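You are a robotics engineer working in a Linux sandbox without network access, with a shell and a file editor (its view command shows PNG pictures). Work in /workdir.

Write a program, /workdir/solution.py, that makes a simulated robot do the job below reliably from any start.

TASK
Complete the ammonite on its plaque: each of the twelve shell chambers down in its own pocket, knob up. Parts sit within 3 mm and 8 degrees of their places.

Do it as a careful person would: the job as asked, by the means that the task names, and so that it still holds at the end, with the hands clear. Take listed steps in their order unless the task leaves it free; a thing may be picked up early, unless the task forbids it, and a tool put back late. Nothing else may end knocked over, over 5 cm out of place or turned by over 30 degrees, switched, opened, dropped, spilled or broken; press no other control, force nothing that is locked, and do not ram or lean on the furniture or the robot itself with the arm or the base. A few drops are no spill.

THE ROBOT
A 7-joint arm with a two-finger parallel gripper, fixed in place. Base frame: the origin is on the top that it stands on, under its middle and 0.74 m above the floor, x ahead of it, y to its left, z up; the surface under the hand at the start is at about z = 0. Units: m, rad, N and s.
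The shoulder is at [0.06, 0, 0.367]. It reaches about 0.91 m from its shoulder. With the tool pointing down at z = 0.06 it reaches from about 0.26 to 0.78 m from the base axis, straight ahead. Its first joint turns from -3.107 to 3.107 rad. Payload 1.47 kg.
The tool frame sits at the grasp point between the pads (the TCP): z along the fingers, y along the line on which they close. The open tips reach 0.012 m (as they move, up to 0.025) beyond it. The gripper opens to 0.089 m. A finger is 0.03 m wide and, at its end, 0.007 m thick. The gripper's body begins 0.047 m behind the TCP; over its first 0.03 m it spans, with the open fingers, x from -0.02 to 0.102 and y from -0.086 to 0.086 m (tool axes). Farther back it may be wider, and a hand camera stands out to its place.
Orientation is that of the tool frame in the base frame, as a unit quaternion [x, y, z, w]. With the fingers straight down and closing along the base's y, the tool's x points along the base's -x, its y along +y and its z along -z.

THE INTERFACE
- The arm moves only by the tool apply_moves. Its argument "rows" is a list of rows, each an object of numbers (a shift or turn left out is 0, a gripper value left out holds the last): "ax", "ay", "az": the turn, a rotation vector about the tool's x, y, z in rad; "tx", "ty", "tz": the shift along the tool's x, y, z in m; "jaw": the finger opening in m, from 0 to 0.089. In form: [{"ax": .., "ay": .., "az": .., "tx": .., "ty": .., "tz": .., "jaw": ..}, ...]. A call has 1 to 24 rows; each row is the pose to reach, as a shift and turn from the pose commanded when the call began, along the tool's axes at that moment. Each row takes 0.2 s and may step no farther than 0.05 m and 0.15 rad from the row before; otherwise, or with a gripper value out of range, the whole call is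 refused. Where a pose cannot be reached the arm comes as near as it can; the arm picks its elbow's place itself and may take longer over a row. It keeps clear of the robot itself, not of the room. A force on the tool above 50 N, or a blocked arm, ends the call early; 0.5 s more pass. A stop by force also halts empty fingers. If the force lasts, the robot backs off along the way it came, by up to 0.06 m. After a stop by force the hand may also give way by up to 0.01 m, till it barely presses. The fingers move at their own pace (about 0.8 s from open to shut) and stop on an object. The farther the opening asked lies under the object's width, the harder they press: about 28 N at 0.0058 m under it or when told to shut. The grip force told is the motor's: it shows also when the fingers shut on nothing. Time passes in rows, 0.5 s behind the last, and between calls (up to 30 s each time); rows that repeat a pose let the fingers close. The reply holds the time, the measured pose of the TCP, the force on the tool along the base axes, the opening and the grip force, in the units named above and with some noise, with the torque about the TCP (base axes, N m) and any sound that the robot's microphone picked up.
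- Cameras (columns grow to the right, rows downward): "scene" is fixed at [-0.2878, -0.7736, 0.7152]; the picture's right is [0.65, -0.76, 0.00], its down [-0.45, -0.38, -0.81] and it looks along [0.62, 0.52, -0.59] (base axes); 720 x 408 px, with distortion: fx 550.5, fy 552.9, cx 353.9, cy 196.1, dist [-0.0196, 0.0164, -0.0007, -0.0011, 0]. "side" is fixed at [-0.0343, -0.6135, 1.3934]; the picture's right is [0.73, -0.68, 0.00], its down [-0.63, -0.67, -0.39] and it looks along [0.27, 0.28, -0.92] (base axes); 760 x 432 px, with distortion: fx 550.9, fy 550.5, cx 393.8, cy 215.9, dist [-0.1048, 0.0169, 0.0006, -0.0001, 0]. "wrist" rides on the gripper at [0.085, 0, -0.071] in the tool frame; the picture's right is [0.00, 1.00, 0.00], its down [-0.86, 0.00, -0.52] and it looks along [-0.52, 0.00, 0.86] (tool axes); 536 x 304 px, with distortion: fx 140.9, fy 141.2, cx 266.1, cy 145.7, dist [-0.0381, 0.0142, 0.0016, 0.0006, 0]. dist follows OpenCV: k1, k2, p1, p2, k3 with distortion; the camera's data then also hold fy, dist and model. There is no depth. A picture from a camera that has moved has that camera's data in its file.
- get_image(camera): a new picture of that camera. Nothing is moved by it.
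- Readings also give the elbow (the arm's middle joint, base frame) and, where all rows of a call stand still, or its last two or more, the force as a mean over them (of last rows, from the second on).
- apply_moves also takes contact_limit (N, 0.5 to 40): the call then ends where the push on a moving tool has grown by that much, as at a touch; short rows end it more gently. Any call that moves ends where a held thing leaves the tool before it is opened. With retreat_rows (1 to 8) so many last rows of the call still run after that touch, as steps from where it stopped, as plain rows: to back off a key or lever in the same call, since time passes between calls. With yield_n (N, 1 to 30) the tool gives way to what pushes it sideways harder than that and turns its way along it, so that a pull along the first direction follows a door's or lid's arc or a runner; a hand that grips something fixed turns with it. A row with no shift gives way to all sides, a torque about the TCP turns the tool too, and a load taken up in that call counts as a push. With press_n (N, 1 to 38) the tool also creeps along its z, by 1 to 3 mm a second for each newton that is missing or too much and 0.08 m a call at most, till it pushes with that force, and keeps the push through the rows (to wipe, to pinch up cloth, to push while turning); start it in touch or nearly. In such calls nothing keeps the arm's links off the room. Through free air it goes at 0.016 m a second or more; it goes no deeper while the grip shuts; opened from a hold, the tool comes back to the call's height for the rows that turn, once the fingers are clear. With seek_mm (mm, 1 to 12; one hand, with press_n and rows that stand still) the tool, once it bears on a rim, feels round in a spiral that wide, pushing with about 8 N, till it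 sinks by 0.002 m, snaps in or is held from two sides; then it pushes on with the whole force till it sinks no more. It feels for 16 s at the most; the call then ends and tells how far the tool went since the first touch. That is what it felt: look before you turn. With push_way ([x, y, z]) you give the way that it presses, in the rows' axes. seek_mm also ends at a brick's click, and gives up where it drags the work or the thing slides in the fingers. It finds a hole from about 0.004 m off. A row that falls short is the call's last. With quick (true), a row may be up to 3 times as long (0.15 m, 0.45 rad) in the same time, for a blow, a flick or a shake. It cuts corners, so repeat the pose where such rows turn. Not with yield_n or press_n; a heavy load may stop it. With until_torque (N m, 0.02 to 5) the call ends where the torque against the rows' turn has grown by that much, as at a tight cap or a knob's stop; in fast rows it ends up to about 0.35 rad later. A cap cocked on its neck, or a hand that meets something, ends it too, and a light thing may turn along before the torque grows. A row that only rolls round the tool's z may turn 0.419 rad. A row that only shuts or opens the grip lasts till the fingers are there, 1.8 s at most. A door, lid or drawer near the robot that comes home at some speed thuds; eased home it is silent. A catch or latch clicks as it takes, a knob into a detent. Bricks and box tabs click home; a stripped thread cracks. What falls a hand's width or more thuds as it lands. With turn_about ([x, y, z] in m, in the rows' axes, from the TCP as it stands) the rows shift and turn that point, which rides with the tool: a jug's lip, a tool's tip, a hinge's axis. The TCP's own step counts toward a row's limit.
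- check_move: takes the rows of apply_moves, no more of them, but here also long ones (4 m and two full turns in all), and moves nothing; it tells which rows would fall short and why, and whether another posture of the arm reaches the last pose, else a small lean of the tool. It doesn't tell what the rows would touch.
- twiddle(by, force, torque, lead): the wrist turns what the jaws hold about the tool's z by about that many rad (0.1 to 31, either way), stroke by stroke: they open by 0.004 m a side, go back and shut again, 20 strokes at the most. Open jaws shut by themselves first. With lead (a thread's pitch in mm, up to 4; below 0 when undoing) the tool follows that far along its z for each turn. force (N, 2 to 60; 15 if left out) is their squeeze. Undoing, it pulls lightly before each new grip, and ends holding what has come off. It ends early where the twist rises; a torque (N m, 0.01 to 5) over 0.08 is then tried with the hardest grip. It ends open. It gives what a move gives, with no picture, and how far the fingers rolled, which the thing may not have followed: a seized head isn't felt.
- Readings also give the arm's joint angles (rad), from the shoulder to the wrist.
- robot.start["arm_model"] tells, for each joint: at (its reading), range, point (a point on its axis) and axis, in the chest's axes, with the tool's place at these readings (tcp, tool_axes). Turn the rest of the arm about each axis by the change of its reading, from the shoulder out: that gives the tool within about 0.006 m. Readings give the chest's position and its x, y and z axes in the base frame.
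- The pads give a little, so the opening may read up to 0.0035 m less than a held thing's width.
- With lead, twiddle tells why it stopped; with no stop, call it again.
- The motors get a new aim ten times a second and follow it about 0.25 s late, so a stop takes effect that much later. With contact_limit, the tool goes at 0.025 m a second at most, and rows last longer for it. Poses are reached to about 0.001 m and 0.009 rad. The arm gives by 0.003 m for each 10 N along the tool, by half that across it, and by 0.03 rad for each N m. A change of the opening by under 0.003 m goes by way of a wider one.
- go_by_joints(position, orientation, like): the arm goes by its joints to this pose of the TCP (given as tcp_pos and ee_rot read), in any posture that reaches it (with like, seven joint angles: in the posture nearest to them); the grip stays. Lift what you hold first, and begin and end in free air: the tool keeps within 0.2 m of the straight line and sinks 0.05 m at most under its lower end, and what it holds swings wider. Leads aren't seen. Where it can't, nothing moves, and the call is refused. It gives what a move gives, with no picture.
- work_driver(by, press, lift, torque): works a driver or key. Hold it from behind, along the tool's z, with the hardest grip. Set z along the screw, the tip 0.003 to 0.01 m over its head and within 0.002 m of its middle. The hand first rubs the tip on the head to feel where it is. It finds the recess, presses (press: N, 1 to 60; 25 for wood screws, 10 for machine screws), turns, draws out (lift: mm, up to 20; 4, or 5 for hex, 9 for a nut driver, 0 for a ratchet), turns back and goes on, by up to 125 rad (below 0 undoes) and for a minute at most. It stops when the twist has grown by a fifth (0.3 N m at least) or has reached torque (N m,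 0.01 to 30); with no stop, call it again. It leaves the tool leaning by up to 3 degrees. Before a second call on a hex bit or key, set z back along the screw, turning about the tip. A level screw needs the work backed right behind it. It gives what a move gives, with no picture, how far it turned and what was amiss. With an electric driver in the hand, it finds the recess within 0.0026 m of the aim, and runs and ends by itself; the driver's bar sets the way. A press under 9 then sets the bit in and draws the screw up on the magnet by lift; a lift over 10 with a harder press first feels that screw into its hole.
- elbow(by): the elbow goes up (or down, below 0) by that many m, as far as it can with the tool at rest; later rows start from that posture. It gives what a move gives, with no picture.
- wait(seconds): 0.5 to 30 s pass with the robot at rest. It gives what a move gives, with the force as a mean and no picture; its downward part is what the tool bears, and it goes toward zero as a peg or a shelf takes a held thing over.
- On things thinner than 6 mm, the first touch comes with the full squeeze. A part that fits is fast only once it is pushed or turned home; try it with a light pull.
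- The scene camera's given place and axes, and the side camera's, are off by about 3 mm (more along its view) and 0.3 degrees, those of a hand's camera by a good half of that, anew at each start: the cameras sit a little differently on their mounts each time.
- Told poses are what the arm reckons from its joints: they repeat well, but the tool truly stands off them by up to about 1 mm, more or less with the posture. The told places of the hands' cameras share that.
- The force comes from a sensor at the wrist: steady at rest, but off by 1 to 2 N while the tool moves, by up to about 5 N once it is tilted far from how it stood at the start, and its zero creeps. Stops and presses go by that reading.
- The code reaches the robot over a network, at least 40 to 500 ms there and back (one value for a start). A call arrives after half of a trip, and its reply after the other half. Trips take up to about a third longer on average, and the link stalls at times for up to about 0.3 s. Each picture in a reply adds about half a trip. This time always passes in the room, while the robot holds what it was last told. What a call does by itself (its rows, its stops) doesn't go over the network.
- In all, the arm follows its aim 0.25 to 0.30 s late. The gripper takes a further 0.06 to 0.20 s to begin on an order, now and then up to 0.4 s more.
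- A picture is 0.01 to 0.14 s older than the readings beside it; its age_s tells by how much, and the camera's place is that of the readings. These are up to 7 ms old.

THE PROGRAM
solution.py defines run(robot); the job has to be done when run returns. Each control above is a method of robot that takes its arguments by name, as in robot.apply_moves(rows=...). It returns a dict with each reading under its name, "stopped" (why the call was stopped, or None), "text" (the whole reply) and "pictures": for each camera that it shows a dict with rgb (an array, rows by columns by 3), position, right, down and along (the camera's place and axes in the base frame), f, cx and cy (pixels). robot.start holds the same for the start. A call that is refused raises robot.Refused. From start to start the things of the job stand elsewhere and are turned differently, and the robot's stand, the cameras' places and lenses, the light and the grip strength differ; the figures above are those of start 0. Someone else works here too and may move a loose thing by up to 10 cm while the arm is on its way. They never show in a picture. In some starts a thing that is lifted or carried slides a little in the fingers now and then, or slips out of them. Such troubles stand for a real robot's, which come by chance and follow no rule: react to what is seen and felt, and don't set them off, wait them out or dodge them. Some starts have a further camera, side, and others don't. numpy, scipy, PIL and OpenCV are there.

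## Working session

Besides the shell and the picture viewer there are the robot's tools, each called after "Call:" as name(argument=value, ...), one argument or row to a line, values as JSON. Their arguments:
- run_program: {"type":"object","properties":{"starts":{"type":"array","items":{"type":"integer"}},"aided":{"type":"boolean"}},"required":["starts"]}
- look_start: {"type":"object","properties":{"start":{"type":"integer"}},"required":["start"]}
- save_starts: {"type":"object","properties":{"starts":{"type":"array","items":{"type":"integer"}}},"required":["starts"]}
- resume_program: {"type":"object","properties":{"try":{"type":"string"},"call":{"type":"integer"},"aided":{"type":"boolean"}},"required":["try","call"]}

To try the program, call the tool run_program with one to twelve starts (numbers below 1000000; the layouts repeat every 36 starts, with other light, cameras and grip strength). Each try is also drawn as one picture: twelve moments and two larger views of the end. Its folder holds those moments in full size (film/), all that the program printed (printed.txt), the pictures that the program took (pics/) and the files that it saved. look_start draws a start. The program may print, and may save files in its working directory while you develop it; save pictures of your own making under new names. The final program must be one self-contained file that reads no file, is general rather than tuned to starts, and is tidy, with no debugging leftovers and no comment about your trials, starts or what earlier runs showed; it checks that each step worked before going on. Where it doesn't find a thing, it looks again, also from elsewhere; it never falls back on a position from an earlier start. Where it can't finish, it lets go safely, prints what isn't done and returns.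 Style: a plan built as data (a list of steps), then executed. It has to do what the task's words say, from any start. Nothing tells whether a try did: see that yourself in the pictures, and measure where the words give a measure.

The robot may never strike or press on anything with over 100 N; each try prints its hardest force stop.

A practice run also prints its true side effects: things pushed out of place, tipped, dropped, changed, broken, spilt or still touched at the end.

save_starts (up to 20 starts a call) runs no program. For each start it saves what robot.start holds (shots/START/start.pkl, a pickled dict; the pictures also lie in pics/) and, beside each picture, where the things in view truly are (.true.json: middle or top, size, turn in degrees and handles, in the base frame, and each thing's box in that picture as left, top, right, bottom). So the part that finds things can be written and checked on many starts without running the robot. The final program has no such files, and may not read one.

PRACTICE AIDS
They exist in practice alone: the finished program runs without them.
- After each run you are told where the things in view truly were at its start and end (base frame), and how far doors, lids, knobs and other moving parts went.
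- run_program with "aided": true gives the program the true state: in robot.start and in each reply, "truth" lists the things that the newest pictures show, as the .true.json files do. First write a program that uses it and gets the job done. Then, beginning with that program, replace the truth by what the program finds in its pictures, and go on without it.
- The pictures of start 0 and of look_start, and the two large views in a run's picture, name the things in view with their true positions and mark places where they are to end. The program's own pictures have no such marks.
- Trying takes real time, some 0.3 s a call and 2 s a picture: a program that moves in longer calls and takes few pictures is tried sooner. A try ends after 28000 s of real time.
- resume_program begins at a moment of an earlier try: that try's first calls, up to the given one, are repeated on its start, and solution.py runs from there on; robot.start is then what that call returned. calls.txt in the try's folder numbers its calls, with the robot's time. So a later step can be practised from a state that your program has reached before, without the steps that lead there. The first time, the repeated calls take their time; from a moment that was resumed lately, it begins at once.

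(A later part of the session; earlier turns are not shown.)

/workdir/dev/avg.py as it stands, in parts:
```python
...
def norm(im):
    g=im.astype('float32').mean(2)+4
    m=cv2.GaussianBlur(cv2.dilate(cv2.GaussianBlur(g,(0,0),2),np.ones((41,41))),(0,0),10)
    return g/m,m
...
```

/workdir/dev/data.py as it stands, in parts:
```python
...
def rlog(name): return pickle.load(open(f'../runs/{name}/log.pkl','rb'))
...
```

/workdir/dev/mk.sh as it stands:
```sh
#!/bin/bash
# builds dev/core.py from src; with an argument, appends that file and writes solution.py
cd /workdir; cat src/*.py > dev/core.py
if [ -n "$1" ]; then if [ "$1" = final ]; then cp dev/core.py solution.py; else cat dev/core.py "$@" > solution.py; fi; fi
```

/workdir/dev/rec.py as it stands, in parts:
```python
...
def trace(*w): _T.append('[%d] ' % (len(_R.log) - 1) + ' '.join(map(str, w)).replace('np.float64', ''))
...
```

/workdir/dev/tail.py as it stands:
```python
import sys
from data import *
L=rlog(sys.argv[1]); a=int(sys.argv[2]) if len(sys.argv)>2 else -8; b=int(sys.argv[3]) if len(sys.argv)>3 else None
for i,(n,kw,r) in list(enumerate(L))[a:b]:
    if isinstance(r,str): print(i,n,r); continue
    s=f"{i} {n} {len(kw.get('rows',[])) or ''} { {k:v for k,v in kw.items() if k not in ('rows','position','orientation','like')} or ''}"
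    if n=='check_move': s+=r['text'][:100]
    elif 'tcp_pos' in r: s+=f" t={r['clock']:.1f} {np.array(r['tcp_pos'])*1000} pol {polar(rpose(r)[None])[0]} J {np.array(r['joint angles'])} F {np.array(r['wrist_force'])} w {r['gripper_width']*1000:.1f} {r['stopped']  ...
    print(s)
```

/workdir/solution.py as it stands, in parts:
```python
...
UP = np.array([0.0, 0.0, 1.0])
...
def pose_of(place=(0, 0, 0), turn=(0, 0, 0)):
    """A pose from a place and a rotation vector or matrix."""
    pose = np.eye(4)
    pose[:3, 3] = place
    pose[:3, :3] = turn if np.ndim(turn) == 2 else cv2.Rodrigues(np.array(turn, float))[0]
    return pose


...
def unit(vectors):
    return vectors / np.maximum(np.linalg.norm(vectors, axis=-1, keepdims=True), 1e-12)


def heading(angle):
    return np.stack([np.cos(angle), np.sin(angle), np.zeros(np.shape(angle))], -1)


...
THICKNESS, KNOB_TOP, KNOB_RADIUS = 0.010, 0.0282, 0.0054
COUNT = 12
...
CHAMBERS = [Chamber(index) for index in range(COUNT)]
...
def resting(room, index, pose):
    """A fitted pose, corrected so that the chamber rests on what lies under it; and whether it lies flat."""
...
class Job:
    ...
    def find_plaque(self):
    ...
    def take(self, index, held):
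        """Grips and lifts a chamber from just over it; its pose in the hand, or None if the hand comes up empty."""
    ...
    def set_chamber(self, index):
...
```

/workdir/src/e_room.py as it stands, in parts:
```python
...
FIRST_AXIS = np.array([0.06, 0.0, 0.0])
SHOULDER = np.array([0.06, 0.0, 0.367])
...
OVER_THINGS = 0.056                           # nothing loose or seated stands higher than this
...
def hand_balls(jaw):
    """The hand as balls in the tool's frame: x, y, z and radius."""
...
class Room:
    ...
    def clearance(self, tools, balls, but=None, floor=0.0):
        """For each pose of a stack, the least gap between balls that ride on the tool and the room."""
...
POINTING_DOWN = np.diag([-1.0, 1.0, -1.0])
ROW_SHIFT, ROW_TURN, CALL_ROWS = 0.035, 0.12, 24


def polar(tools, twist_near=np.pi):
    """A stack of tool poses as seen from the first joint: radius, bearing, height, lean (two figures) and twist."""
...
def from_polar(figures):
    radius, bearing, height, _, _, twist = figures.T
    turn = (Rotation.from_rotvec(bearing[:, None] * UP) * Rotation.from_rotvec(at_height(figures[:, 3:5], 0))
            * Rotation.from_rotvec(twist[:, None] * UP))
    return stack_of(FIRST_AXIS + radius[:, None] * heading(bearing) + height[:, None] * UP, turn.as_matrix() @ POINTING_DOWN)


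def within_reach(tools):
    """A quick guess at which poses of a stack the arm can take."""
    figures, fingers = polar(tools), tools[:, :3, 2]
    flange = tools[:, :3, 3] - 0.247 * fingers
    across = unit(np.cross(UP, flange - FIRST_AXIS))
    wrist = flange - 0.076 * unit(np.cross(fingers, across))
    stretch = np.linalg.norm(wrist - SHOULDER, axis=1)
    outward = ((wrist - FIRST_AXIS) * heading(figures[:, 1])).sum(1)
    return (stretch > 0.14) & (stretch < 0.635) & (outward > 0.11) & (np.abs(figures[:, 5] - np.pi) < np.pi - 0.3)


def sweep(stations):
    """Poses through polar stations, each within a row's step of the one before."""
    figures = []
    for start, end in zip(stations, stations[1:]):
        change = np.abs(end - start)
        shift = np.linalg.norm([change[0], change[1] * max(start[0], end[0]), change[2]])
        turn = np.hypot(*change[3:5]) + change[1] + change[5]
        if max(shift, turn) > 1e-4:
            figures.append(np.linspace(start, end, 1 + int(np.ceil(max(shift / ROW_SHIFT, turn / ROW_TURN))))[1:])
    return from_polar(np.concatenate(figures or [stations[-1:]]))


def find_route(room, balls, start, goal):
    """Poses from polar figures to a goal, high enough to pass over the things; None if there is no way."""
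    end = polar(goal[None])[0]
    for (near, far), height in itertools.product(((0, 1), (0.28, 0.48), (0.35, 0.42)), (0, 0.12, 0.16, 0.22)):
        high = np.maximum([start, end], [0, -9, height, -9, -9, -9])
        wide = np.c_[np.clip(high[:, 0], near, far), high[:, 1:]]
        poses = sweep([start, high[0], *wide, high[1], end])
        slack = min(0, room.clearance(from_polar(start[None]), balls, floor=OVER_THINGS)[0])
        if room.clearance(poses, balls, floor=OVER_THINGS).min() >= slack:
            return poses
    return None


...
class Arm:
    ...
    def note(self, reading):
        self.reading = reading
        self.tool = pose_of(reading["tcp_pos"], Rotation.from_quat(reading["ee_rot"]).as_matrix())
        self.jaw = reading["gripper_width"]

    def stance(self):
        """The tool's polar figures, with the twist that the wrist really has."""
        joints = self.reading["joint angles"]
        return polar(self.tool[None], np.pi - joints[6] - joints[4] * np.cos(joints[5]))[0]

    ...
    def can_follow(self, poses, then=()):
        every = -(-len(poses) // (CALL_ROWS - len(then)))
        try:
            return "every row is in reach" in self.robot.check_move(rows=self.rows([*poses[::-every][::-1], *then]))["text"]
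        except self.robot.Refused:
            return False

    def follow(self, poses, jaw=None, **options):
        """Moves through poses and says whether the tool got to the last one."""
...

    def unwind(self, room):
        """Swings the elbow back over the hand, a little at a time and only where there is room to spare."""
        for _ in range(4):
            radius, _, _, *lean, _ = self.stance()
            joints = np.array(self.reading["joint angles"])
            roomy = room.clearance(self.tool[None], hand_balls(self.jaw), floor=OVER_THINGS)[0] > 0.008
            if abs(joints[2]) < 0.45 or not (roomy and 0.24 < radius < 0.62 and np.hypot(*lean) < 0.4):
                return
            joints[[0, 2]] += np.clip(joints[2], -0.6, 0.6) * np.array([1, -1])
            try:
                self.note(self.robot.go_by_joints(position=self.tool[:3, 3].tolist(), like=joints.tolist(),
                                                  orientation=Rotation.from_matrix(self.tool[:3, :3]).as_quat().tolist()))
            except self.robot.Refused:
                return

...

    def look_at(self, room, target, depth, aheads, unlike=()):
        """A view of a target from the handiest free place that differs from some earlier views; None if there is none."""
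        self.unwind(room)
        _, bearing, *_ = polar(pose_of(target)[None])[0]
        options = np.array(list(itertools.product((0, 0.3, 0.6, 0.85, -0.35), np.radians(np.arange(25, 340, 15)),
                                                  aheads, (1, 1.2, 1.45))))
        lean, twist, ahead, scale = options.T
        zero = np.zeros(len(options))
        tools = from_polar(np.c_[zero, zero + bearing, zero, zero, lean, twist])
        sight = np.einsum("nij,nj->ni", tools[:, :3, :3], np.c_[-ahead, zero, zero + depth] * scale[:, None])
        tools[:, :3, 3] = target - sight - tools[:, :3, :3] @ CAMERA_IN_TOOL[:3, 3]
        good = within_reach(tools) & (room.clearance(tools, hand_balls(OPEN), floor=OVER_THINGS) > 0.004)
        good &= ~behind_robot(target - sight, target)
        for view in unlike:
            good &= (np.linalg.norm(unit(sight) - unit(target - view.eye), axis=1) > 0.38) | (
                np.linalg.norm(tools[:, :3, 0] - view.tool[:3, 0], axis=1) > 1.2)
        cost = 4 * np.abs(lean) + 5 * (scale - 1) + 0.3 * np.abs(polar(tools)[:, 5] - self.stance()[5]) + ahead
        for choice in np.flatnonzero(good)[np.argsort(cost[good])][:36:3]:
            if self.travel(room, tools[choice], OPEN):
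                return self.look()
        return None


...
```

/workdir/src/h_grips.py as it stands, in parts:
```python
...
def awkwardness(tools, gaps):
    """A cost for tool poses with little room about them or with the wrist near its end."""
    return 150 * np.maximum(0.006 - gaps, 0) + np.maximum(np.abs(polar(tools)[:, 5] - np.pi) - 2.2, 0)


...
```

View /workdir/view/t1.png

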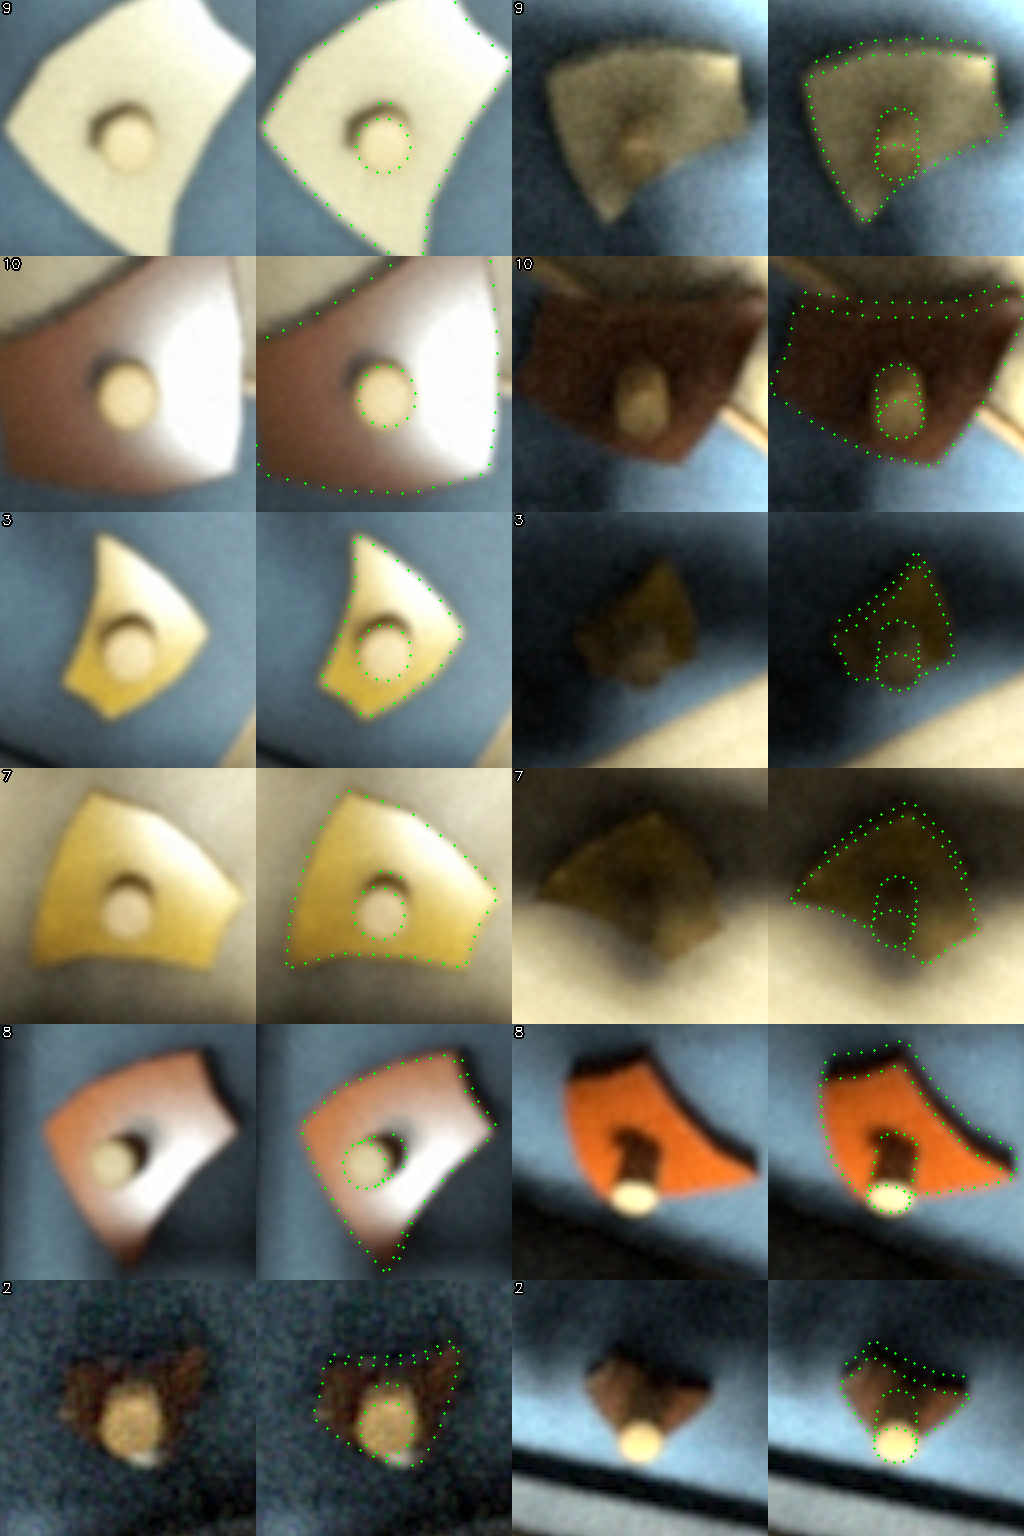

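```bash
cd /workdir/dev; python tail.py 009_start0 0 62 | grep -v "get_image\|every row" | cut -c1-200; python - <<'E'
from data import *
L=rlog('009_start0'); m=L[0][2]['arm_model']; print(m)
E
```

```text
0 start   t=0.0 [ 458.5 -201.8  310. ] pol [ 0.45 -0.47  0.31  0.    0.    0.47] J [-0.54 -0.06  0.07  2.15  0.01  1.04  2.67] F [0. 0. 0.] w 88.7 
2 apply_moves 9  t=4.0 [ 283.1 -200.4  109.7] pol [ 0.3  -0.73  0.11 -0.    0.    0.43] J [-0.66 -0.01 -0.07  2.85 -0.    0.3   2.71] F [0.1 0.1 0.2] w 88.7 
5 apply_moves 8  t=7.0 [ 284.2 -201.6  110.7] pol [ 0.3  -0.73  0.11 -0.   -0.    1.22] J [-0.64 -0.02 -0.09  2.85 -0.01  0.3   1.92] F [0.  0.  0.2] w 88.7 
8 apply_moves 10  t=10.5 [ 284.3 -201.3  110. ] pol [ 0.3  -0.73  0.11  0.    0.    2.27] J [-0.61 -0.01 -0.12  2.85 -0.    0.3   0.87] F [-0.1  0.3 -0.1] w 88.7 
11 apply_moves 7  t=13.7 [409.2 -75.3 167.3] pol [ 0.36 -0.21  0.17 -0.   -0.    2.24] J [-0.34 -0.07  0.13  2.64  0.01  0.56  0.9 ] F [-0.1 -0.1  0.1] w 88.7 
14 apply_moves 8  t=16.7 [401.8 136.7 167. ] pol [ 0.37  0.38  0.17  0.   -0.    2.24] J [-0.03 -0.04  0.41  2.61  0.03  0.56  0.88] F [-0.1  0.   0.3] w 88.7 
17 apply_moves 10  t=20.1 [156.  165.1 164.1] pol [0.19 1.04 0.16 0.02 0.29 2.22] J [ 0.47 -0.51  0.65  2.93  0.37  0.97  0.62] F [-0.1 -0.2  0.2] w 88.7 
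20 apply_moves 21  t=25.7 [ 164.1 -148.3  147.2] pol [ 0.18 -0.96  0.15  0.03  0.6   2.21] J [-0.76 -0.07 -0.23  2.73  0.01  1.08  0.91] F [-0.1  0.7 -0.5] w 88.7 
23 apply_moves 10  t=29.1 [ 124.7 -298.6  167.6] pol [ 0.31 -1.36  0.17  0.   -0.    2.23] J [-1.   -0.25 -0.39  2.82 -0.18  0.56  1.04] F [-0.1 -0.1  0.2] w 88.7 
26 apply_moves 8  t=32.4 [ 144.4 -519.4  165.9] pol [ 0.53 -1.41  0.17  0.    0.    2.24] J [-1.08  0.43 -0.35  2.    0.21  0.75  0.75] F [-0.2  0.  -0.1] w 88.7 
29 apply_moves 10  t=35.9 [ 419.2 -514.6  166.7] pol [ 0.63 -0.96  0.17 -0.   -0.    2.25] J [-0.81  0.72 -0.19  1.5   0.15  0.94  0.8 ] F [-0.2 -0.2  0.1] w 88.7 
32 apply_moves 8  t=38.9 [ 415.8 -295.6  167.5] pol [ 0.46 -0.69  0.17 -0.   -0.    2.25] J [-0.58  0.23 -0.11  2.27  0.04  0.64  0.87] F [-0.2 -0.1  0.1] w 88.7 
35 apply_moves 5  t=42.8 [ 416.2 -378.1   82.8] pol [ 0.52 -0.82  0.08  0.    0.01  2.18] J [-0.68  0.58 -0.14  2.03  0.14  0.55  0.86] F [ 0.   0.3 -0.2] w 88.7 
38 apply_moves 7  t=45.6 [ 404.2 -431.9   83.5] pol [ 0.55 -0.9   0.08  0.    0.    2.79] J [-0.89  0.65 -0.01  1.89  0.01  0.6   0.35] F [-0.1  0.2  0. ] w 88.7 
41 apply_moves 4  t=49.7 [ 369.2 -513.3   83.6] pol [ 0.6  -1.03  0.08  0.    0.    2.76] J [-0.98  0.77 -0.06  1.66  0.07  0.71  0.34] F [-0.1  0.2  0.1] w 88.7 
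44 apply_moves 6  t=52.3 [ 375.6 -568.3   83.2] pol [ 0.65 -1.06  0.08 -0.    0.    3.32] J [-1.09  0.93  0.04  1.36 -0.04  0.85 -0.15] F [0.1 0.  0.2] w 88.7 
47 apply_moves 12  t=62.0 [ 140.8 -315.9   82.5] pol [ 0.33 -1.32  0.08  0.01 -0.    3.35] J [-1.26  0.17 -0.04  2.76  0.06  0.21 -0.26] F [-0.1  0.1  0.3] w 88.7 
50 apply_moves 6  t=64.6 [ 163.4 -366.4   83.1] pol [ 0.38 -1.3   0.08  0.    0.    3.85] J [-1.39  0.28  0.08  2.57 -0.07  0.3  -0.66] F [0.1 0.  0. ] w 88.7 
53 apply_moves 9  t=71.0 [ 132.8 -376.2   83.9] pol [ 0.38 -1.38  0.08 -0.    0.    4.72] J [-1.6   0.28  0.19  2.56 -0.19  0.31 -1.44] F [0.  0.  0.1] w 88.7 
56 apply_moves 6  t=78.7 [  16.2 -292.4   79.4] pol [ 0.3  -1.72  0.08 -0.   -0.    4.83] J [-1.84  0.12  0.1   2.86 -0.08  0.16 -1.63] F [ 0.   0.2 -0.3] w 88.7 
59 apply_moves 6  t=81.3 [  71.5 -297.4   79.4] pol [ 0.3  -1.53  0.08  0.    0.    5.16] J [-1.79  0.13  0.22  2.85 -0.15  0.18 -1.92] F [-0.6  0.2 -0.1] w 88.7 
{'at': [-0.53669, -0.05725, 0.06632, 2.15601, 0.00471, 1.04301, 2.66878], 'range': [[-3.05433, 3.05433], [-2.02458, 2.05949], [-3.05433, 3.05433], [-0.05236, 3.15905], [-3.05433, 3.05433], [-1.65806, 3.10669], [-3.05433, 3.05433]], 'point': [[0.06, 0.0, 0.0], [0.06, 0.0, 0.0], [0.0456, 0.0086, 0.2926], [0.0923, -0.0152, 0.2955], [0.3907, -0.1674, 0.1899], [0.3907, -0.1674, 0.1899], [0.4583, -0.2019, 0.0929]], 'axis': [[0.0, 0.0, 1.0], [0.5113, 0.8594, 0.0], [-0.0491, 0.0292, 0.9984], [0.4533, 0.8913, -0.0038], [0.769, -0.3933, -0.5039], [0.4554, 0.8903, 0.0003], [-0.0001, 0.0004, -1.0]], 'slides': [False, False, False, False, False, False, False], 'tcp': [0.4583, -0.2019, -0.0569], 'tool_axes': [[-1.0, 0.0, 0.0001], [0.0, 1.0, 0.0004], [-0.0001, 0.0004, -1.0]]}
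```

```bash
cd /workdir; python - <<'E'
import re
p='src/e_room.py'; s=open(p).read()
old=s[s.index("def within_reach(tools):"):s.index("def sweep(stations):")]
new='''def wrist_of(tools):
    """Where the wrist is for a stack of tool poses, from the shoulder."""
    fingers = tools[:, :3, 2]
    flange = tools[:, :3, 3] - 0.247 * fingers
    across = unit(np.cross(UP, flange - FIRST_AXIS))
    return flange - 0.076 * unit(np.cross(fingers, across)) - SHOULDER


def cramping(tools):
    """How tightly the arm is folded for a stack of tool poses: 0 with room to spare, 1 at its limit."""
    return np.maximum(0.21 - np.linalg.norm(wrist_of(tools), axis=1), 0) / 0.06


def within_reach(tools):
    """A quick guess at which poses of a stack the arm can take."""
    figures, wrist = polar(tools), wrist_of(tools)
    outward = (wrist * heading(figures[:, 1])).sum(1)
    return ((cramping(tools) < 1) & (np.linalg.norm(wrist, axis=1) < 0.635) & (outward > 0.12)
            & (np.abs(figures[:, 5] - np.pi) < np.pi - 0.3))


'''
s=s.replace(old,new)
s=s.replace('''        if room.clearance(poses, balls, floor=OVER_THINGS).min() >= slack:
            return poses''','''        swung = cramping(poses) * (np.abs(polar(poses)[:, 5] - [[start[5]], [end[5]]]).min(0) > 0.3)
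        if room.clearance(poses, balls, floor=OVER_THINGS).min() >= slack and swung.max() < 0.3:
            return poses''')
old=s[s.index("    def unwind(self, room):"):s.index("    def look_at(")]
new='''    def unwind(self, room, load=NO_LOAD):
        """Swings the elbow back over the hand, a little at a time and only where there is room to spare."""
        for _ in range(4):
            radius, _, _, *lean, _ = self.stance()
            joints = np.array(self.reading["joint angles"])
            roomy = room.clearance(self.tool[None], np.r_[hand_balls(self.jaw), load], floor=OVER_THINGS)[0] > 0.008
            if abs(joints[2]) < 0.3 or not (roomy and 0.26 < radius < 0.62 and np.hypot(*lean) < 0.4):
                return
            joints[[0, 2]] += np.clip(joints[2], -0.6, 0.6) * np.array([1, -1])
            try:
                self.note(self.robot.go_by_joints(position=self.tool[:3, 3].tolist(), like=joints.tolist(),
                                                  orientation=Rotation.from_matrix(self.tool[:3, :3]).as_quat().tolist()))
            except self.robot.Refused:
                return

    def route(self, room, goal, jaw=None, load=NO_LOAD, then=()):
        """Goes to a goal by a clear route, if there is one from which some further poses are in reach; says whether."""
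        poses = find_route(room, np.r_[hand_balls(self.jaw), hand_balls(jaw or self.jaw), load], self.stance(), goal)
        return poses is not None and self.can_follow(poses, then) and self.follow([*poses, goal], jaw)

    def stand_off(self, room, toward, load=NO_LOAD):
        """Takes an easy posture over the table, at the bearing and twist of some polar figures."""
        radius, bearing, height, _, _, twist = toward
        figures = [np.clip(radius, 0.33, 0.55), bearing, max(height, 0.14), 0, 0, np.clip(twist, 0.4, 2 * np.pi - 0.4)]
        if self.route(room, from_polar(np.array([figures]))[0], load=load):
            self.unwind(room, load)

    def travel(self, room, goal, jaw=None, load=NO_LOAD, then=()):
        """As route, but by way of an easy posture where the arm has to fold tightly or did not get through."""
        end = polar(goal[None])[0]
        askew = abs(end[5] - self.stance()[5]) > 0.6 or abs(self.reading["joint angles"][2]) > 0.4
        if askew and cramping(np.array([goal, *then])).max() > 0.3:
            self.stand_off(room, end, load)
        start = self.tool
        if self.route(room, goal, jaw, load, then):
            return True
        if start is not self.tool:
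            self.stand_off(room, self.stance(), load)
        return False

'''
s=s.replace(old,new)
s=s.replace('''ROW_SHIFT, ROW_TURN, CALL_ROWS = 0.035, 0.12, 24
''','''ROW_SHIFT, ROW_TURN, CALL_ROWS = 0.035, 0.12, 24
NO_LOAD = np.zeros((0, 4))
''')
s=s.replace("cost = 4 * np.abs(lean) + 5 * (scale - 1) +","cost = 4 * np.abs(lean) + 2 * cramping(tools) + 5 * (scale - 1) +")
open(p,'w').write(s)
p='src/h_grips.py'; s=open(p).read()
s=s.replace('''    """A cost for tool poses with little room about them or with the wrist near its end."""
    return 150 * np.maximum(0.006 - gaps, 0) + np.maximum(np.abs(polar(tools)[:, 5] - np.pi) - 2.2, 0)''','''    """A cost for tool poses with little room about them or with a joint near its end."""
    return 150 * np.maximum(0.006 - gaps, 0) + np.maximum(np.abs(polar(tools)[:, 5] - np.pi) - 2.2, 0) + 0.5 * cramping(tools) ** 2''')
open(p,'w').write(s)
E
cat > dev/x_aided.py <<'E'


_SIZES = None
def _true_pieces(robot):
    import sys
    out = {}
    for t in robot.truth or []:
        if t['name'] == 'shell chamber':
            sizes = [c.outline.max(0) - c.outline.min(0) for c in CHAMBERS]
            k = int(np.argmin([np.linalg.norm(s - t['size'][:2]) for s in sizes]))
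            c = CHAMBERS[k]; mid = (c.outline.max(0) + c.outline.min(0)) / 2
            out[k] = pose_of(t['centre'], np.radians(t['yaw']) * UP) @ pose_of([-mid[0], -mid[1], -KNOB_TOP / 2])
    return out

ONLY = range(COUNT)
def run(robot):
    job = Job(robot)
    known = _true_pieces(robot)
    job.find_plaque()
    job.room.loose = {k: resting(job.room, k, p)[0] for k, p in known.items()}
    trace('known', sorted(known))
    for index in ONLY:
        job.set_chamber(index)
E
dev/mk.sh dev/x_aided.py dev/rec.py; python -c "import ast;ast.parse(open('solution.py').read())"
```

```text
(no output)
```

Call:
run_program(
  starts=[0],
  aided=true,
)

```text
start 0: the program ran to its end; ended at 1174 s after 758 calls; force stops 0; side effects: none; picture: runs/010_start0/film.png
truly, at the start (base frame, m): shell chamber middle [0.483, -0.494, 0.015], turned -161.0 degrees; shell chamber middle [0.35, 0.073, 0.024], turned 78.0 degrees; shell chamber middle [0.273, -0.033, 0.024], turned 129.0 degrees; shell chamber middle [0.167, -0.37, 0.024], turned 23.0 degrees; shell chamber middle [0.45, 0.173, 0.024], turned -122.0 degrees; shell chamber middle [0.488, -0.174, 0.015], turned -34.0 degrees; shell chamber middle [0.327, 0.166, 0.024], turned 47.0 degrees; shell chamber middle [0.067, -0.288, 0.015], turned 59.0 degrees; shell chamber middle [0.186, -0.004, 0.024], turned -175.0 degrees; shell chamber middle [0.404, -0.437, 0.024], turned -38.0 degrees; shell chamber middle [0.383, -0.591, 0.024], turned 93.0 degrees; shell chamber middle [0.495, 0.021, 0.019], turned -172.0 degrees; ammonite plaque middle [0.285, -0.2, 0.02], turned -90.0 degrees; fossil project board middle [0.295, -0.2, 0.005], turned -90.0 degrees
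truly, at the end (base frame, m): shell chamber middle [0.293, -0.188, 0.038], turned -90.0 degrees; shell chamber middle [0.272, -0.18, 0.038], turned -90.0 degrees; shell chamber middle [0.244, -0.18, 0.038], turned -90.0 degrees; shell chamber middle [0.224, -0.195, 0.038], turned -90.0 degrees; shell chamber middle [0.216, -0.225, 0.038], turned -89.0 degrees; shell chamber middle [0.222, -0.258, 0.038], turned -90.0 degrees; shell chamber middle [0.243, -0.278, 0.038], turned -89.0 degrees; shell chamber middle [0.286, -0.283, 0.038], turned -89.0 degrees; shell chamber middle [0.323, -0.271, 0.038], turned -90.0 degrees; shell chamber middle [0.341, -0.239, 0.038], turned -90.0 degrees; shell chamber middle [0.342, -0.184, 0.038], turned -90.0 degrees; shell chamber middle [0.322, -0.146, 0.038], turned -90.0 degrees; ammonite plaque middle [0.285, -0.2, 0.02], turned -90.0 degrees; fossil project board middle [0.295, -0.2, 0.005], turned -90.0 degrees
calls 759 cpu 60
```

```bash
cd /workdir; head -150 runs/010_start0/trace.txt | cut -c1-200
```

```text
[9] plaque 0.921767681947665 [ 285.43 -200.32    0.  ] [ 0.07  1.32  1.62 -0.06 -0.2  -0.03]
[9] known [0, 1, 2, 3, 4, 5, 6, 7, 8, 9, 10, 11]
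[11]  grip 0 slant 0 [12.    0.   36.88] cost 0.30 1.71 [ 0.65 -0.85  0.08 -0.    0.    1.18] [-0.64  0.98 -0.3   1.32  0.32  0.89  1.8 ]
[12]  before grip [0.85] [62] [-0.49 -0.75 -0.04 -0.47 -1.06 -7.01]
[14]    settle [ 0.57 -0.28 -0.04  0.1   0.24 -1.16]
[15]    settle [-0.13  0.82 -0.34  0.1   0.24 -1.16]
[16]    settle [-0.23 -0.78 -0.04  0.12  0.24  9.03]
[18]  gripped 0.012 27.6 [-0.1, 0.2, -0.1] [-0.57 -0.02 -0.16 -0.1  -0.24  1.16]
[20]  in hand [0.58] [37] [-0.3   0.32  0.04  1.06 -7.79  0.06]
[23]  in hand [0.59 0.75] [35 35] [ -0.61  -0.03  -0.06  -0.26  -5.32 -13.26] [ 0.18  0.1   0.27  4.8   7.32 11.69]
[23]  pocket [0.89] [528] [-0.17  0.46  0.27 -2.04  0.58  0.11]
[24]    settle [ 0.57  0.54  0.15  2.34  3.06 -0.94]
[25]    settle [-0.13  0.04 -0.85  2.34  3.04 -3.77]
[26]    settle [-0.33 -0.06  0.05 -3.33 -2.56  4.75]
[28]   stopped: stopped in row 7: the force on the tool changed by as much as was asked; the commanded pose now lies on the row's line, as far along as the tool got [0.1, 0.0, 0.0]
[28]  probe (0, 0, 0) [-0.27 -0.14  8.65 -2.34 -3.04  3.77] [ 0.3  0.  -0.1]
[29]    settle [-0.03  0.04 -0.34  2.34  3.04 -3.77]
[30]    settle [-0.33  0.24 -0.34 -1.91 -1.15  4.74]
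[31]    settle [-0.03  0.04  0.96 -3.33 -2.61 -3.73]
[33]  probe (1, 0, 0) [0.13 0.06 8.94 1.91 1.2  3.74] [-0.1  0.1  0. ]
[34]   stopped: stopped in row 3: the force on the tool changed by as much as was asked; the commanded pose now lies on the row's line, as far along as the tool got [-0.2, 0.3, -0.1]
[34]  bottom [0.13 0.06 8.84 1.91 1.2  3.74] [-0.1  0.2  0. ]
[35]    settle [0.67 0.24 0.05 2.34 3.09 4.72]
[36]    settle [-0.23 -0.26  0.25  2.32 -8.28 -3.7 ]
[37]    settle [-0.33  0.24 -0.55  0.92  1.68  4.73]
[39]  probe (-1, 0, 0) [-0.07  0.36  9.05  4.75  3.97 -4.76] [0.4 0.  0.7]
[40]   stopped: stopped in row 10: the force on the tool changed by as much as was asked; the commanded pose now lies on the row's line, as far along as the tool got [0.6, -0.4, 0.4]
[40]  bottom [-0.47 -0.34  1.55  0.5  -0.26 -3.32] [ 0.5 -0.4  0.6]
[43]  seated [0.79] [ -0.12  -0.81   0.79 -43.65 -25.17 -13.26]
[46]  grip 1 slant 0 [12.    0.   36.88] cost 0.40 1.75 [ 0.3   0.21  0.08 -0.    0.    4.64] [-0.29  0.11  0.43  2.85 -0.25  0.2  -1.32]
[47]  before grip [0.5] [65] [-0.03  0.01  0.05 -0.05  0.66 36.16]
[49]    settle [ 0.1  -0.03  0.03  0.74  0.17 -6.39]
[50]    settle [ 0.3  -0.13  0.13 -0.76  1.5   2.08]
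[51]    settle [ 0.3  -0.13  0.13 -0.76  1.5   2.08]
[53]  gripped 0.012 27.5 [-0.2, 0.1, 0.1] [-0.2   0.13 -0.23 -0.74 -0.17  6.39]
[55]  in hand [0.73] [34] [-0.45 -0.02 -0.03 -1.29 -2.75 33.99]
[59]  in hand [0.71 0.94] [34 34] [-0.5   0.   -0.03 -0.77 -3.18 35.24] [ 0.15  0.1   0.24  4.67  7.34 10.49]
[59]  pocket [0.9] [499] [-0.24  0.17  0.19 -1.45  1.05  0.83]
[60]    settle [-0.11 -0.32 -0.14  0.03  0.25  1.26]
[61]    settle [-0.01 -0.42 -0.24 -1.12 -1.38  1.26]
[62]    settle [-0.61  0.48 -0.04 -1.12 -1.38  1.26]
[64]  probe (0, 0, 0) [-0.39  0.12  8.54 -0.03 -0.24  5.95] [ 0.1 -0.2  0.1]
[65]   stopped: stopped in row 9: the force on the tool changed by as much as was asked; the commanded pose now lies on the row's line, as far along as the tool got [-0.5, 0.1, -0.2]
[65]  bottom [0.41 0.12 2.04 1.12 1.39 5.95] [-0.2  0.   0.1]
[66]    settle [-0.1  -0.19  0.07  5.13  4.01  6.83]
[67]    settle [ 0.4   0.61  0.27 -2.27 -3.02 -3.16]
[68]    settle [-0.6  -0.19 -0.73 -2.27 -3.02 -1.52]
[70]  probe (1, 0, 0) [0.2  0.49 8.93 1.12 1.39 1.52] [ 0.3  0.1 -0.3]
[71]   stopped: stopped in row 10: the force on the tool changed by as much as was asked; the commanded pose now lies on the row's line, as far along as the tool got [-0.8, 0.5, 0.7]
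[71]  bottom [0.2  0.19 1.73 1.12 1.39 1.52] [-0.2  0.5  0.7]
[74]  seated [0.76] [  0.17   0.21   0.13  -5.23 -32.39  -4.54]
[79]  grip 2 slant -15 [16.94 -0.   37.15] cost 0.83 1.38 [ 0.21 -0.19  0.09  0.25  0.04  1.74] [-0.18 -0.08 -0.06  3.02  0.79  0.35  0.58]
[80]  before grip [0.47] [77] [ -0.15   0.15   0.    -0.11   0.49 -29.62]
[82]    settle [ 0.35 -0.05 -0.33 -0.13 -1.11 -0.71]
[83]    settle [ 0.35  0.05 -0.43  0.05 -1.29  0.69]
[84]    settle [ 0.25  0.15  0.17  0.05 -1.29  0.69]
[86]  gripped 0.012 27.9 [-0.3, 0.2, -0.3] [ 0.45  0.75 -0.47  1.5  -3.11  0.16]
[88]  in hand [0.47] [48] [ -0.2    0.24  -0.14  -0.2    6.3  -11.36]
[96]  in hand [0.48 0.61] [49 49] [ -0.23   0.22  -0.06   0.32   9.88 -16.08] [0.15 0.11 0.23 4.72 7.98 9.76]
[96]  pocket [0.78] [433] [ 0.15 -0.05  0.09 -1.23 -2.08  1.22]
[97]    settle [-0.39 -0.34 -0.36 -0.41  1.84 -4.52]
[98]    settle [ 0.41  0.16 -0.26  1.16  1.01  4.46]
[99]    settle [-0.59 -0.24 -0.06  1.16  1.01  4.46]
[101]   stopped: stopped in row 7: the force on the tool changed by as much as was asked; the commanded pose now lies on the row's line, as far along as the tool got [-0.3, -0.4, 0.1]
[101]  probe (0, 0, 0) [ 0.09  0.24  8.86  0.17 -1.96  2.73] [-0.2 -0.3  0.1]
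[102]    settle [ 0.38  0.51 -0.42 -0.17  1.96 -2.73]
[103]    settle [-0.52 -0.19 -0.22 -0.17  1.96 -2.73]
[104]    settle [-0.12 -0.09  0.88  6.59 -5.18  6.5 ]
[106]   stopped: stopped in row 8: the force on the tool changed by as much as was asked; the commanded pose now lies on the row's line, as far along as the tool got [-0.5, -0.5, 0.5]
[106]  probe (1, 0, 0) [-0.18 -0.31  9.52  0.17 -1.96  2.73] [-0.5 -0.3  0.4]
[107]    settle [ 0.25 -0.19  0.4  -0.17  1.96 -2.73]
[108]    settle [ 0.35 -0.29 -0.4   1.39  1.13  6.25]
[109]    settle [-0.45  0.61 -0.3  -0.17  1.96 -2.73]
[111]  probe (-1, 0, 0) [ 0.45  0.49  7.8   0.42 11.34  1.29] [-0.1  0.   0. ]
[112]   stopped: stopped in row 8: the force on the tool changed by as much as was asked; the commanded pose now lies on the row's line, as far along as the tool got [-0.5, -0.1, 0.7]
[112]  bottom [-0.05 -0.41  2.1  -1.27 -1.36 -7.1 ] [-0.2  0.3  0.7]
[113]    settle [ 0.08 -0.22 -0.15  1.5   3.05 -2.12]
[114]    settle [ 0.08 -0.32  0.05 -6.59 -3.   -0.8 ]
[115]    settle [-0.72  0.28  0.15 -0.05  2.32 -0.09]
[117]   stopped: stopped in row 7: the force on the tool changed by as much as was asked; the commanded pose now lies on the row's line, as far along as the tool got [-0.6, -0.4, 0.3]
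[117]  probe (0, 1, 0) [ 0.32  0.12  9.35  0.29 -2.19  1.88] [-0.2  0.1  0.2]
[118]    settle [ 0.65  0.14  0.14 -0.29  2.19 -1.88]
[119]    settle [-0.15 -0.46 -0.56 -0.29  2.19 -1.88]
[120]    settle [-0.35 -0.16  0.54  5.98 -3.27  8.17]
[122]  probe (0, -1, 0) [-0.25 -0.44  8.26  0.05 -2.32  0.09] [-0.2 -0.1  0.4]
[123]   stopped: stopped in row 9: the force on the tool changed by as much as was asked; the commanded pose now lies on the row's line, as far along as the tool got [-0.6, -0.4, 0.9]
[123]  bottom [ 0.05 -0.34  2.36  0.17 -1.96  2.73] [-0.4 -0.1  1.1]
[124]    settle [-0.34 -0.97  0.34  6.8  -5.31  0.94]
[125]    settle [ 0.46  0.13 -0.46 -1.49  6.37 -0.6 ]
[126]    settle [-0.54  0.83  0.54 -1.67 -7.29 -1.8 ]
[128]  probe (0, 0, 1) [-0.26 -0.03  8.96  0.37 -4.71 -1.3 ] [-0.7 -0.5  1.5]
[129]    settle [-0.23  0.1   1.04  1.   -6.56 -1.74]
[130]    settle [ 0.07  0.2   0.14 -2.55  0.53 -4.01]
[131]    settle [-0.13  0.2   0.24 -3.62  0.65  5.09]
[133]  probe (0, 0, -1) [ 0.23 -0.2   8.66  2.31 -0.65  2.21] [-0.9  0.   0.1]
[134]   stopped: stopped in row 9: the force on the tool changed by as much as was asked; the commanded pose now lies on the row's line, as far along as the tool got [-0.7, -0.2, 0.8]
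[134]  bottom [-0.07 -0.1   1.96  3.37 -2.33  4.13] [-0.7  0.   1. ]
[137]  seated [0.42] [ -0.21  -0.19   0.97 -16.22  35.28 -22.88]
[139]  grip 3 slant 0 [ 8.    0.   36.88] cost 0.08 1.73 [ 0.38 -1.3   0.08 -0.   -0.    3.97] [-1.26  0.27 -0.04  2.58  0.02  0.3  -0.85]
[140]  before grip [0.27] [66] [ -0.63  -0.43  -0.01  -0.     0.22 -12.63]
[146]  inspect [ 0.17 -0.37] 2 [(3, (0.63), 1), (3, (0.62), 2), (3, (0.58), 6)]
[148]  grip 3 slant 0 [ 8.    0.   36.88] cost 0.04 1.73 [ 0.38 -1.31  0.09  0.    0.    3.98] [-1.25  0.26 -0.05  2.58  0.05  0.3  -0.88]
[149]  before grip [0.31] [66] [-0.4  -0.5   0.02  0.18  0.16 18.08]
[155]  inspect [ 0.17 -0.37] 2 [(3, (0.54), 1), (3, (0.51), 3), (3, (0.5), 3)]
[158]  inspect [ 0.17 -0.37] 3 [(3, (0.49), 1), (3, (0.49), 5), (3, (0.48), 3)]
[162]  inspect [ 0.17 -0.37] 4 [(3, (0.56), 4), (3, (0.56), 2), (3, (0.54), 3)]
[165]  grip 3 slant 0 [12.    0.   36.88] cost 0.26 1.45 [ 0.39 -1.26  0.08  0.    0.    1.48] [-0.87  0.3  -0.34  2.54  0.33  0.33  1.42]
[166]  before grip [0.86] [71] [ 0.54 -0.25 -0.03  1.1  -0.54 14.66]
[168]    settle [ 0.33 -0.53  0.26 -0.59  0.22  0.57]
[169]    settle [-0.27  0.27  0.06 -0.59  0.22  0.57]
[170]    settle [-0.37  0.47 -0.74 -0.59  0.22  0.57]
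[172]  gripped 0.012 27.8 [-0.6, 0.1, -0.1] [-0.53  0.53 -0.26  0.59 -0.22 -0.57]
[174]  in hand [0.78] [41] [-0.07  0.23 -0.13  0.23  9.86  5.02]
[180]  in hand [0.77 0.53] [41 41] [-0.06  0.21 -0.2  -0.86  8.11  7.6 ] [0.16 0.08 0.24 4.61 7.4  7.64]
[180]  pocket [0.82] [411] [ 0.24 -0.15 -0.01  0.08 -1.71  0.11]
[181]    settle [-0.7   0.53  0.41  4.53  1.28 -0.3 ]
[182]    settle [ 0.1  -0.37  0.51 -3.16 -5.11 -0.25]
[183]    settle [ 0.3  -0.27 -0.59  5.81 -0.26 -0.29]
[185]  probe (0, 0, 0) [-0.4  -0.73  9.29 -4.53 -1.28  0.3 ] [0.3 0.5 0.4]
[186]   stopped: stopped in row 9: the force on the tool changed by as much as was asked; the commanded pose now lies on the row's line, as far along as the tool got [-0.4, 0.0, 0.1]
[186]  bottom [ 0.2  -0.03  2.19 -4.53 -1.28  0.3 ] [0.4 0.  0.5]
[187]    settle [-0.09  0.42 -0.2  -8.27  1.04 -0.29]
[188]    settle [ 0.21 -0.38  0.3   4.27 -1.54 -0.28]
[189]    settle [ 0.21 -0.38  0.3   4.27 -1.54 -0.28]
[191]  probe (1, 0, 0) [-0.01 -0.22  8.5  -4.26  1.54  1.82] [0.  0.2 0.1]
[192]   stopped: stopped in row 9: the force on the tool changed by as much as was asked; the commanded pose now lies on the row's line, as far along as the tool got [-0.5, -0.1, 0.5]
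[192]  bottom [-0.11 -0.02  2.3  -4.52 -1.27  1.83] [ 0.1 -0.1  1. ]
[193]    settle [-0.41 -0.56 -0.29 -6.99 -0.45  8.17]
[194]    settle [ 0.29  0.34  0.81  4.52  1.27 -1.83]
[195]    settle [-0.51 -0.36 -0.49  4.52  1.27 -1.83]
[197]   stopped: stopped in row 8: the force on the tool changed by as much as was asked; the commanded pose now lies on the row's line, as far along as the tool got [-0.9, 0.0, -0.2]
[197]  probe (-1, 0, 0) [ 0.61  0.06  8.89  8.28 -1.04  1.82] [-0.1 -0.4  0.2]
[198]    settle [ 0.19  0.42  0.01  4.27 -1.54 -0.28]
[199]    settle [-0.71  0.02  0.11 -8.53 -1.77 -0.27]
[200]    settle [ 0.89 -0.08 -1.09  5.81 -0.26 -0.29]
[202]  probe (0, 1, 0) [-0.69  0.08  8.89 -0.93  6.91  0.25] [-0.4 -0.2  0.1]
[203]   stopped: stopped in row 10: the force on the tool changed by as much as was asked; the commanded pose now lies on the row's line, as far along as the tool got [-1.2, 0.3, 0.2]
[203]  bottom [ 0.11 -0.42  2.19  5.46 -0.78  0.29] [-0.6 -0.1  0.5]
[204]    settle [-0.49 -0.56  0.11  0.69  5.89 -1.86]
[205]    settle [ 0.21  0.04  0.31  5.82 -0.22  6.89]
[206]    settle [ 0.01  0.24 -0.39  0.93 -6.91 -0.25]
[208]  probe (0, -1, 0) [ 0.29  0.06  8.39 -0.69 -5.89  1.86] [ 0.3  0.1 -0.1]
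[209]   stopped: stopped in row 9: the force on the tool changed by as much as was asked; the commanded pose now lies on the row's line, as far along as the tool got [-0.5, -0.3, 0.4]
[209]  bottom [ 0.29  0.26  2.39 -1.19  4.09  0.26] [ 0.4 -0.3  0.6]
[210]    settle [ 0.49 -0.12 -0.19 -1.37 -1.16  3.26]
[211]    settle [ 0.49 -0.12 -0.09 -1.37 -1.16  3.26]
[212]    settle [-0.41 -0.62  0.81  4.71  3.98 -6.74]
[214]  probe (0, 0, 1) [-0.19 -0.48  8.79  0.07  2.68 -3.27] [-0.1 -0.1  0. ]
[215]   stopped: stopped in row 9: the force on the tool changed by as much as was asked; the commanded pose now lies on the row's line, as far along as the tool got [-0.7, 0.3, 0.9]
[215]  bottom [-0.09  0.02  2.19  0.7  -7.24  6.76] [-0.2  0.   1.2]
```

View /workdir/runs/010_start0/film.png

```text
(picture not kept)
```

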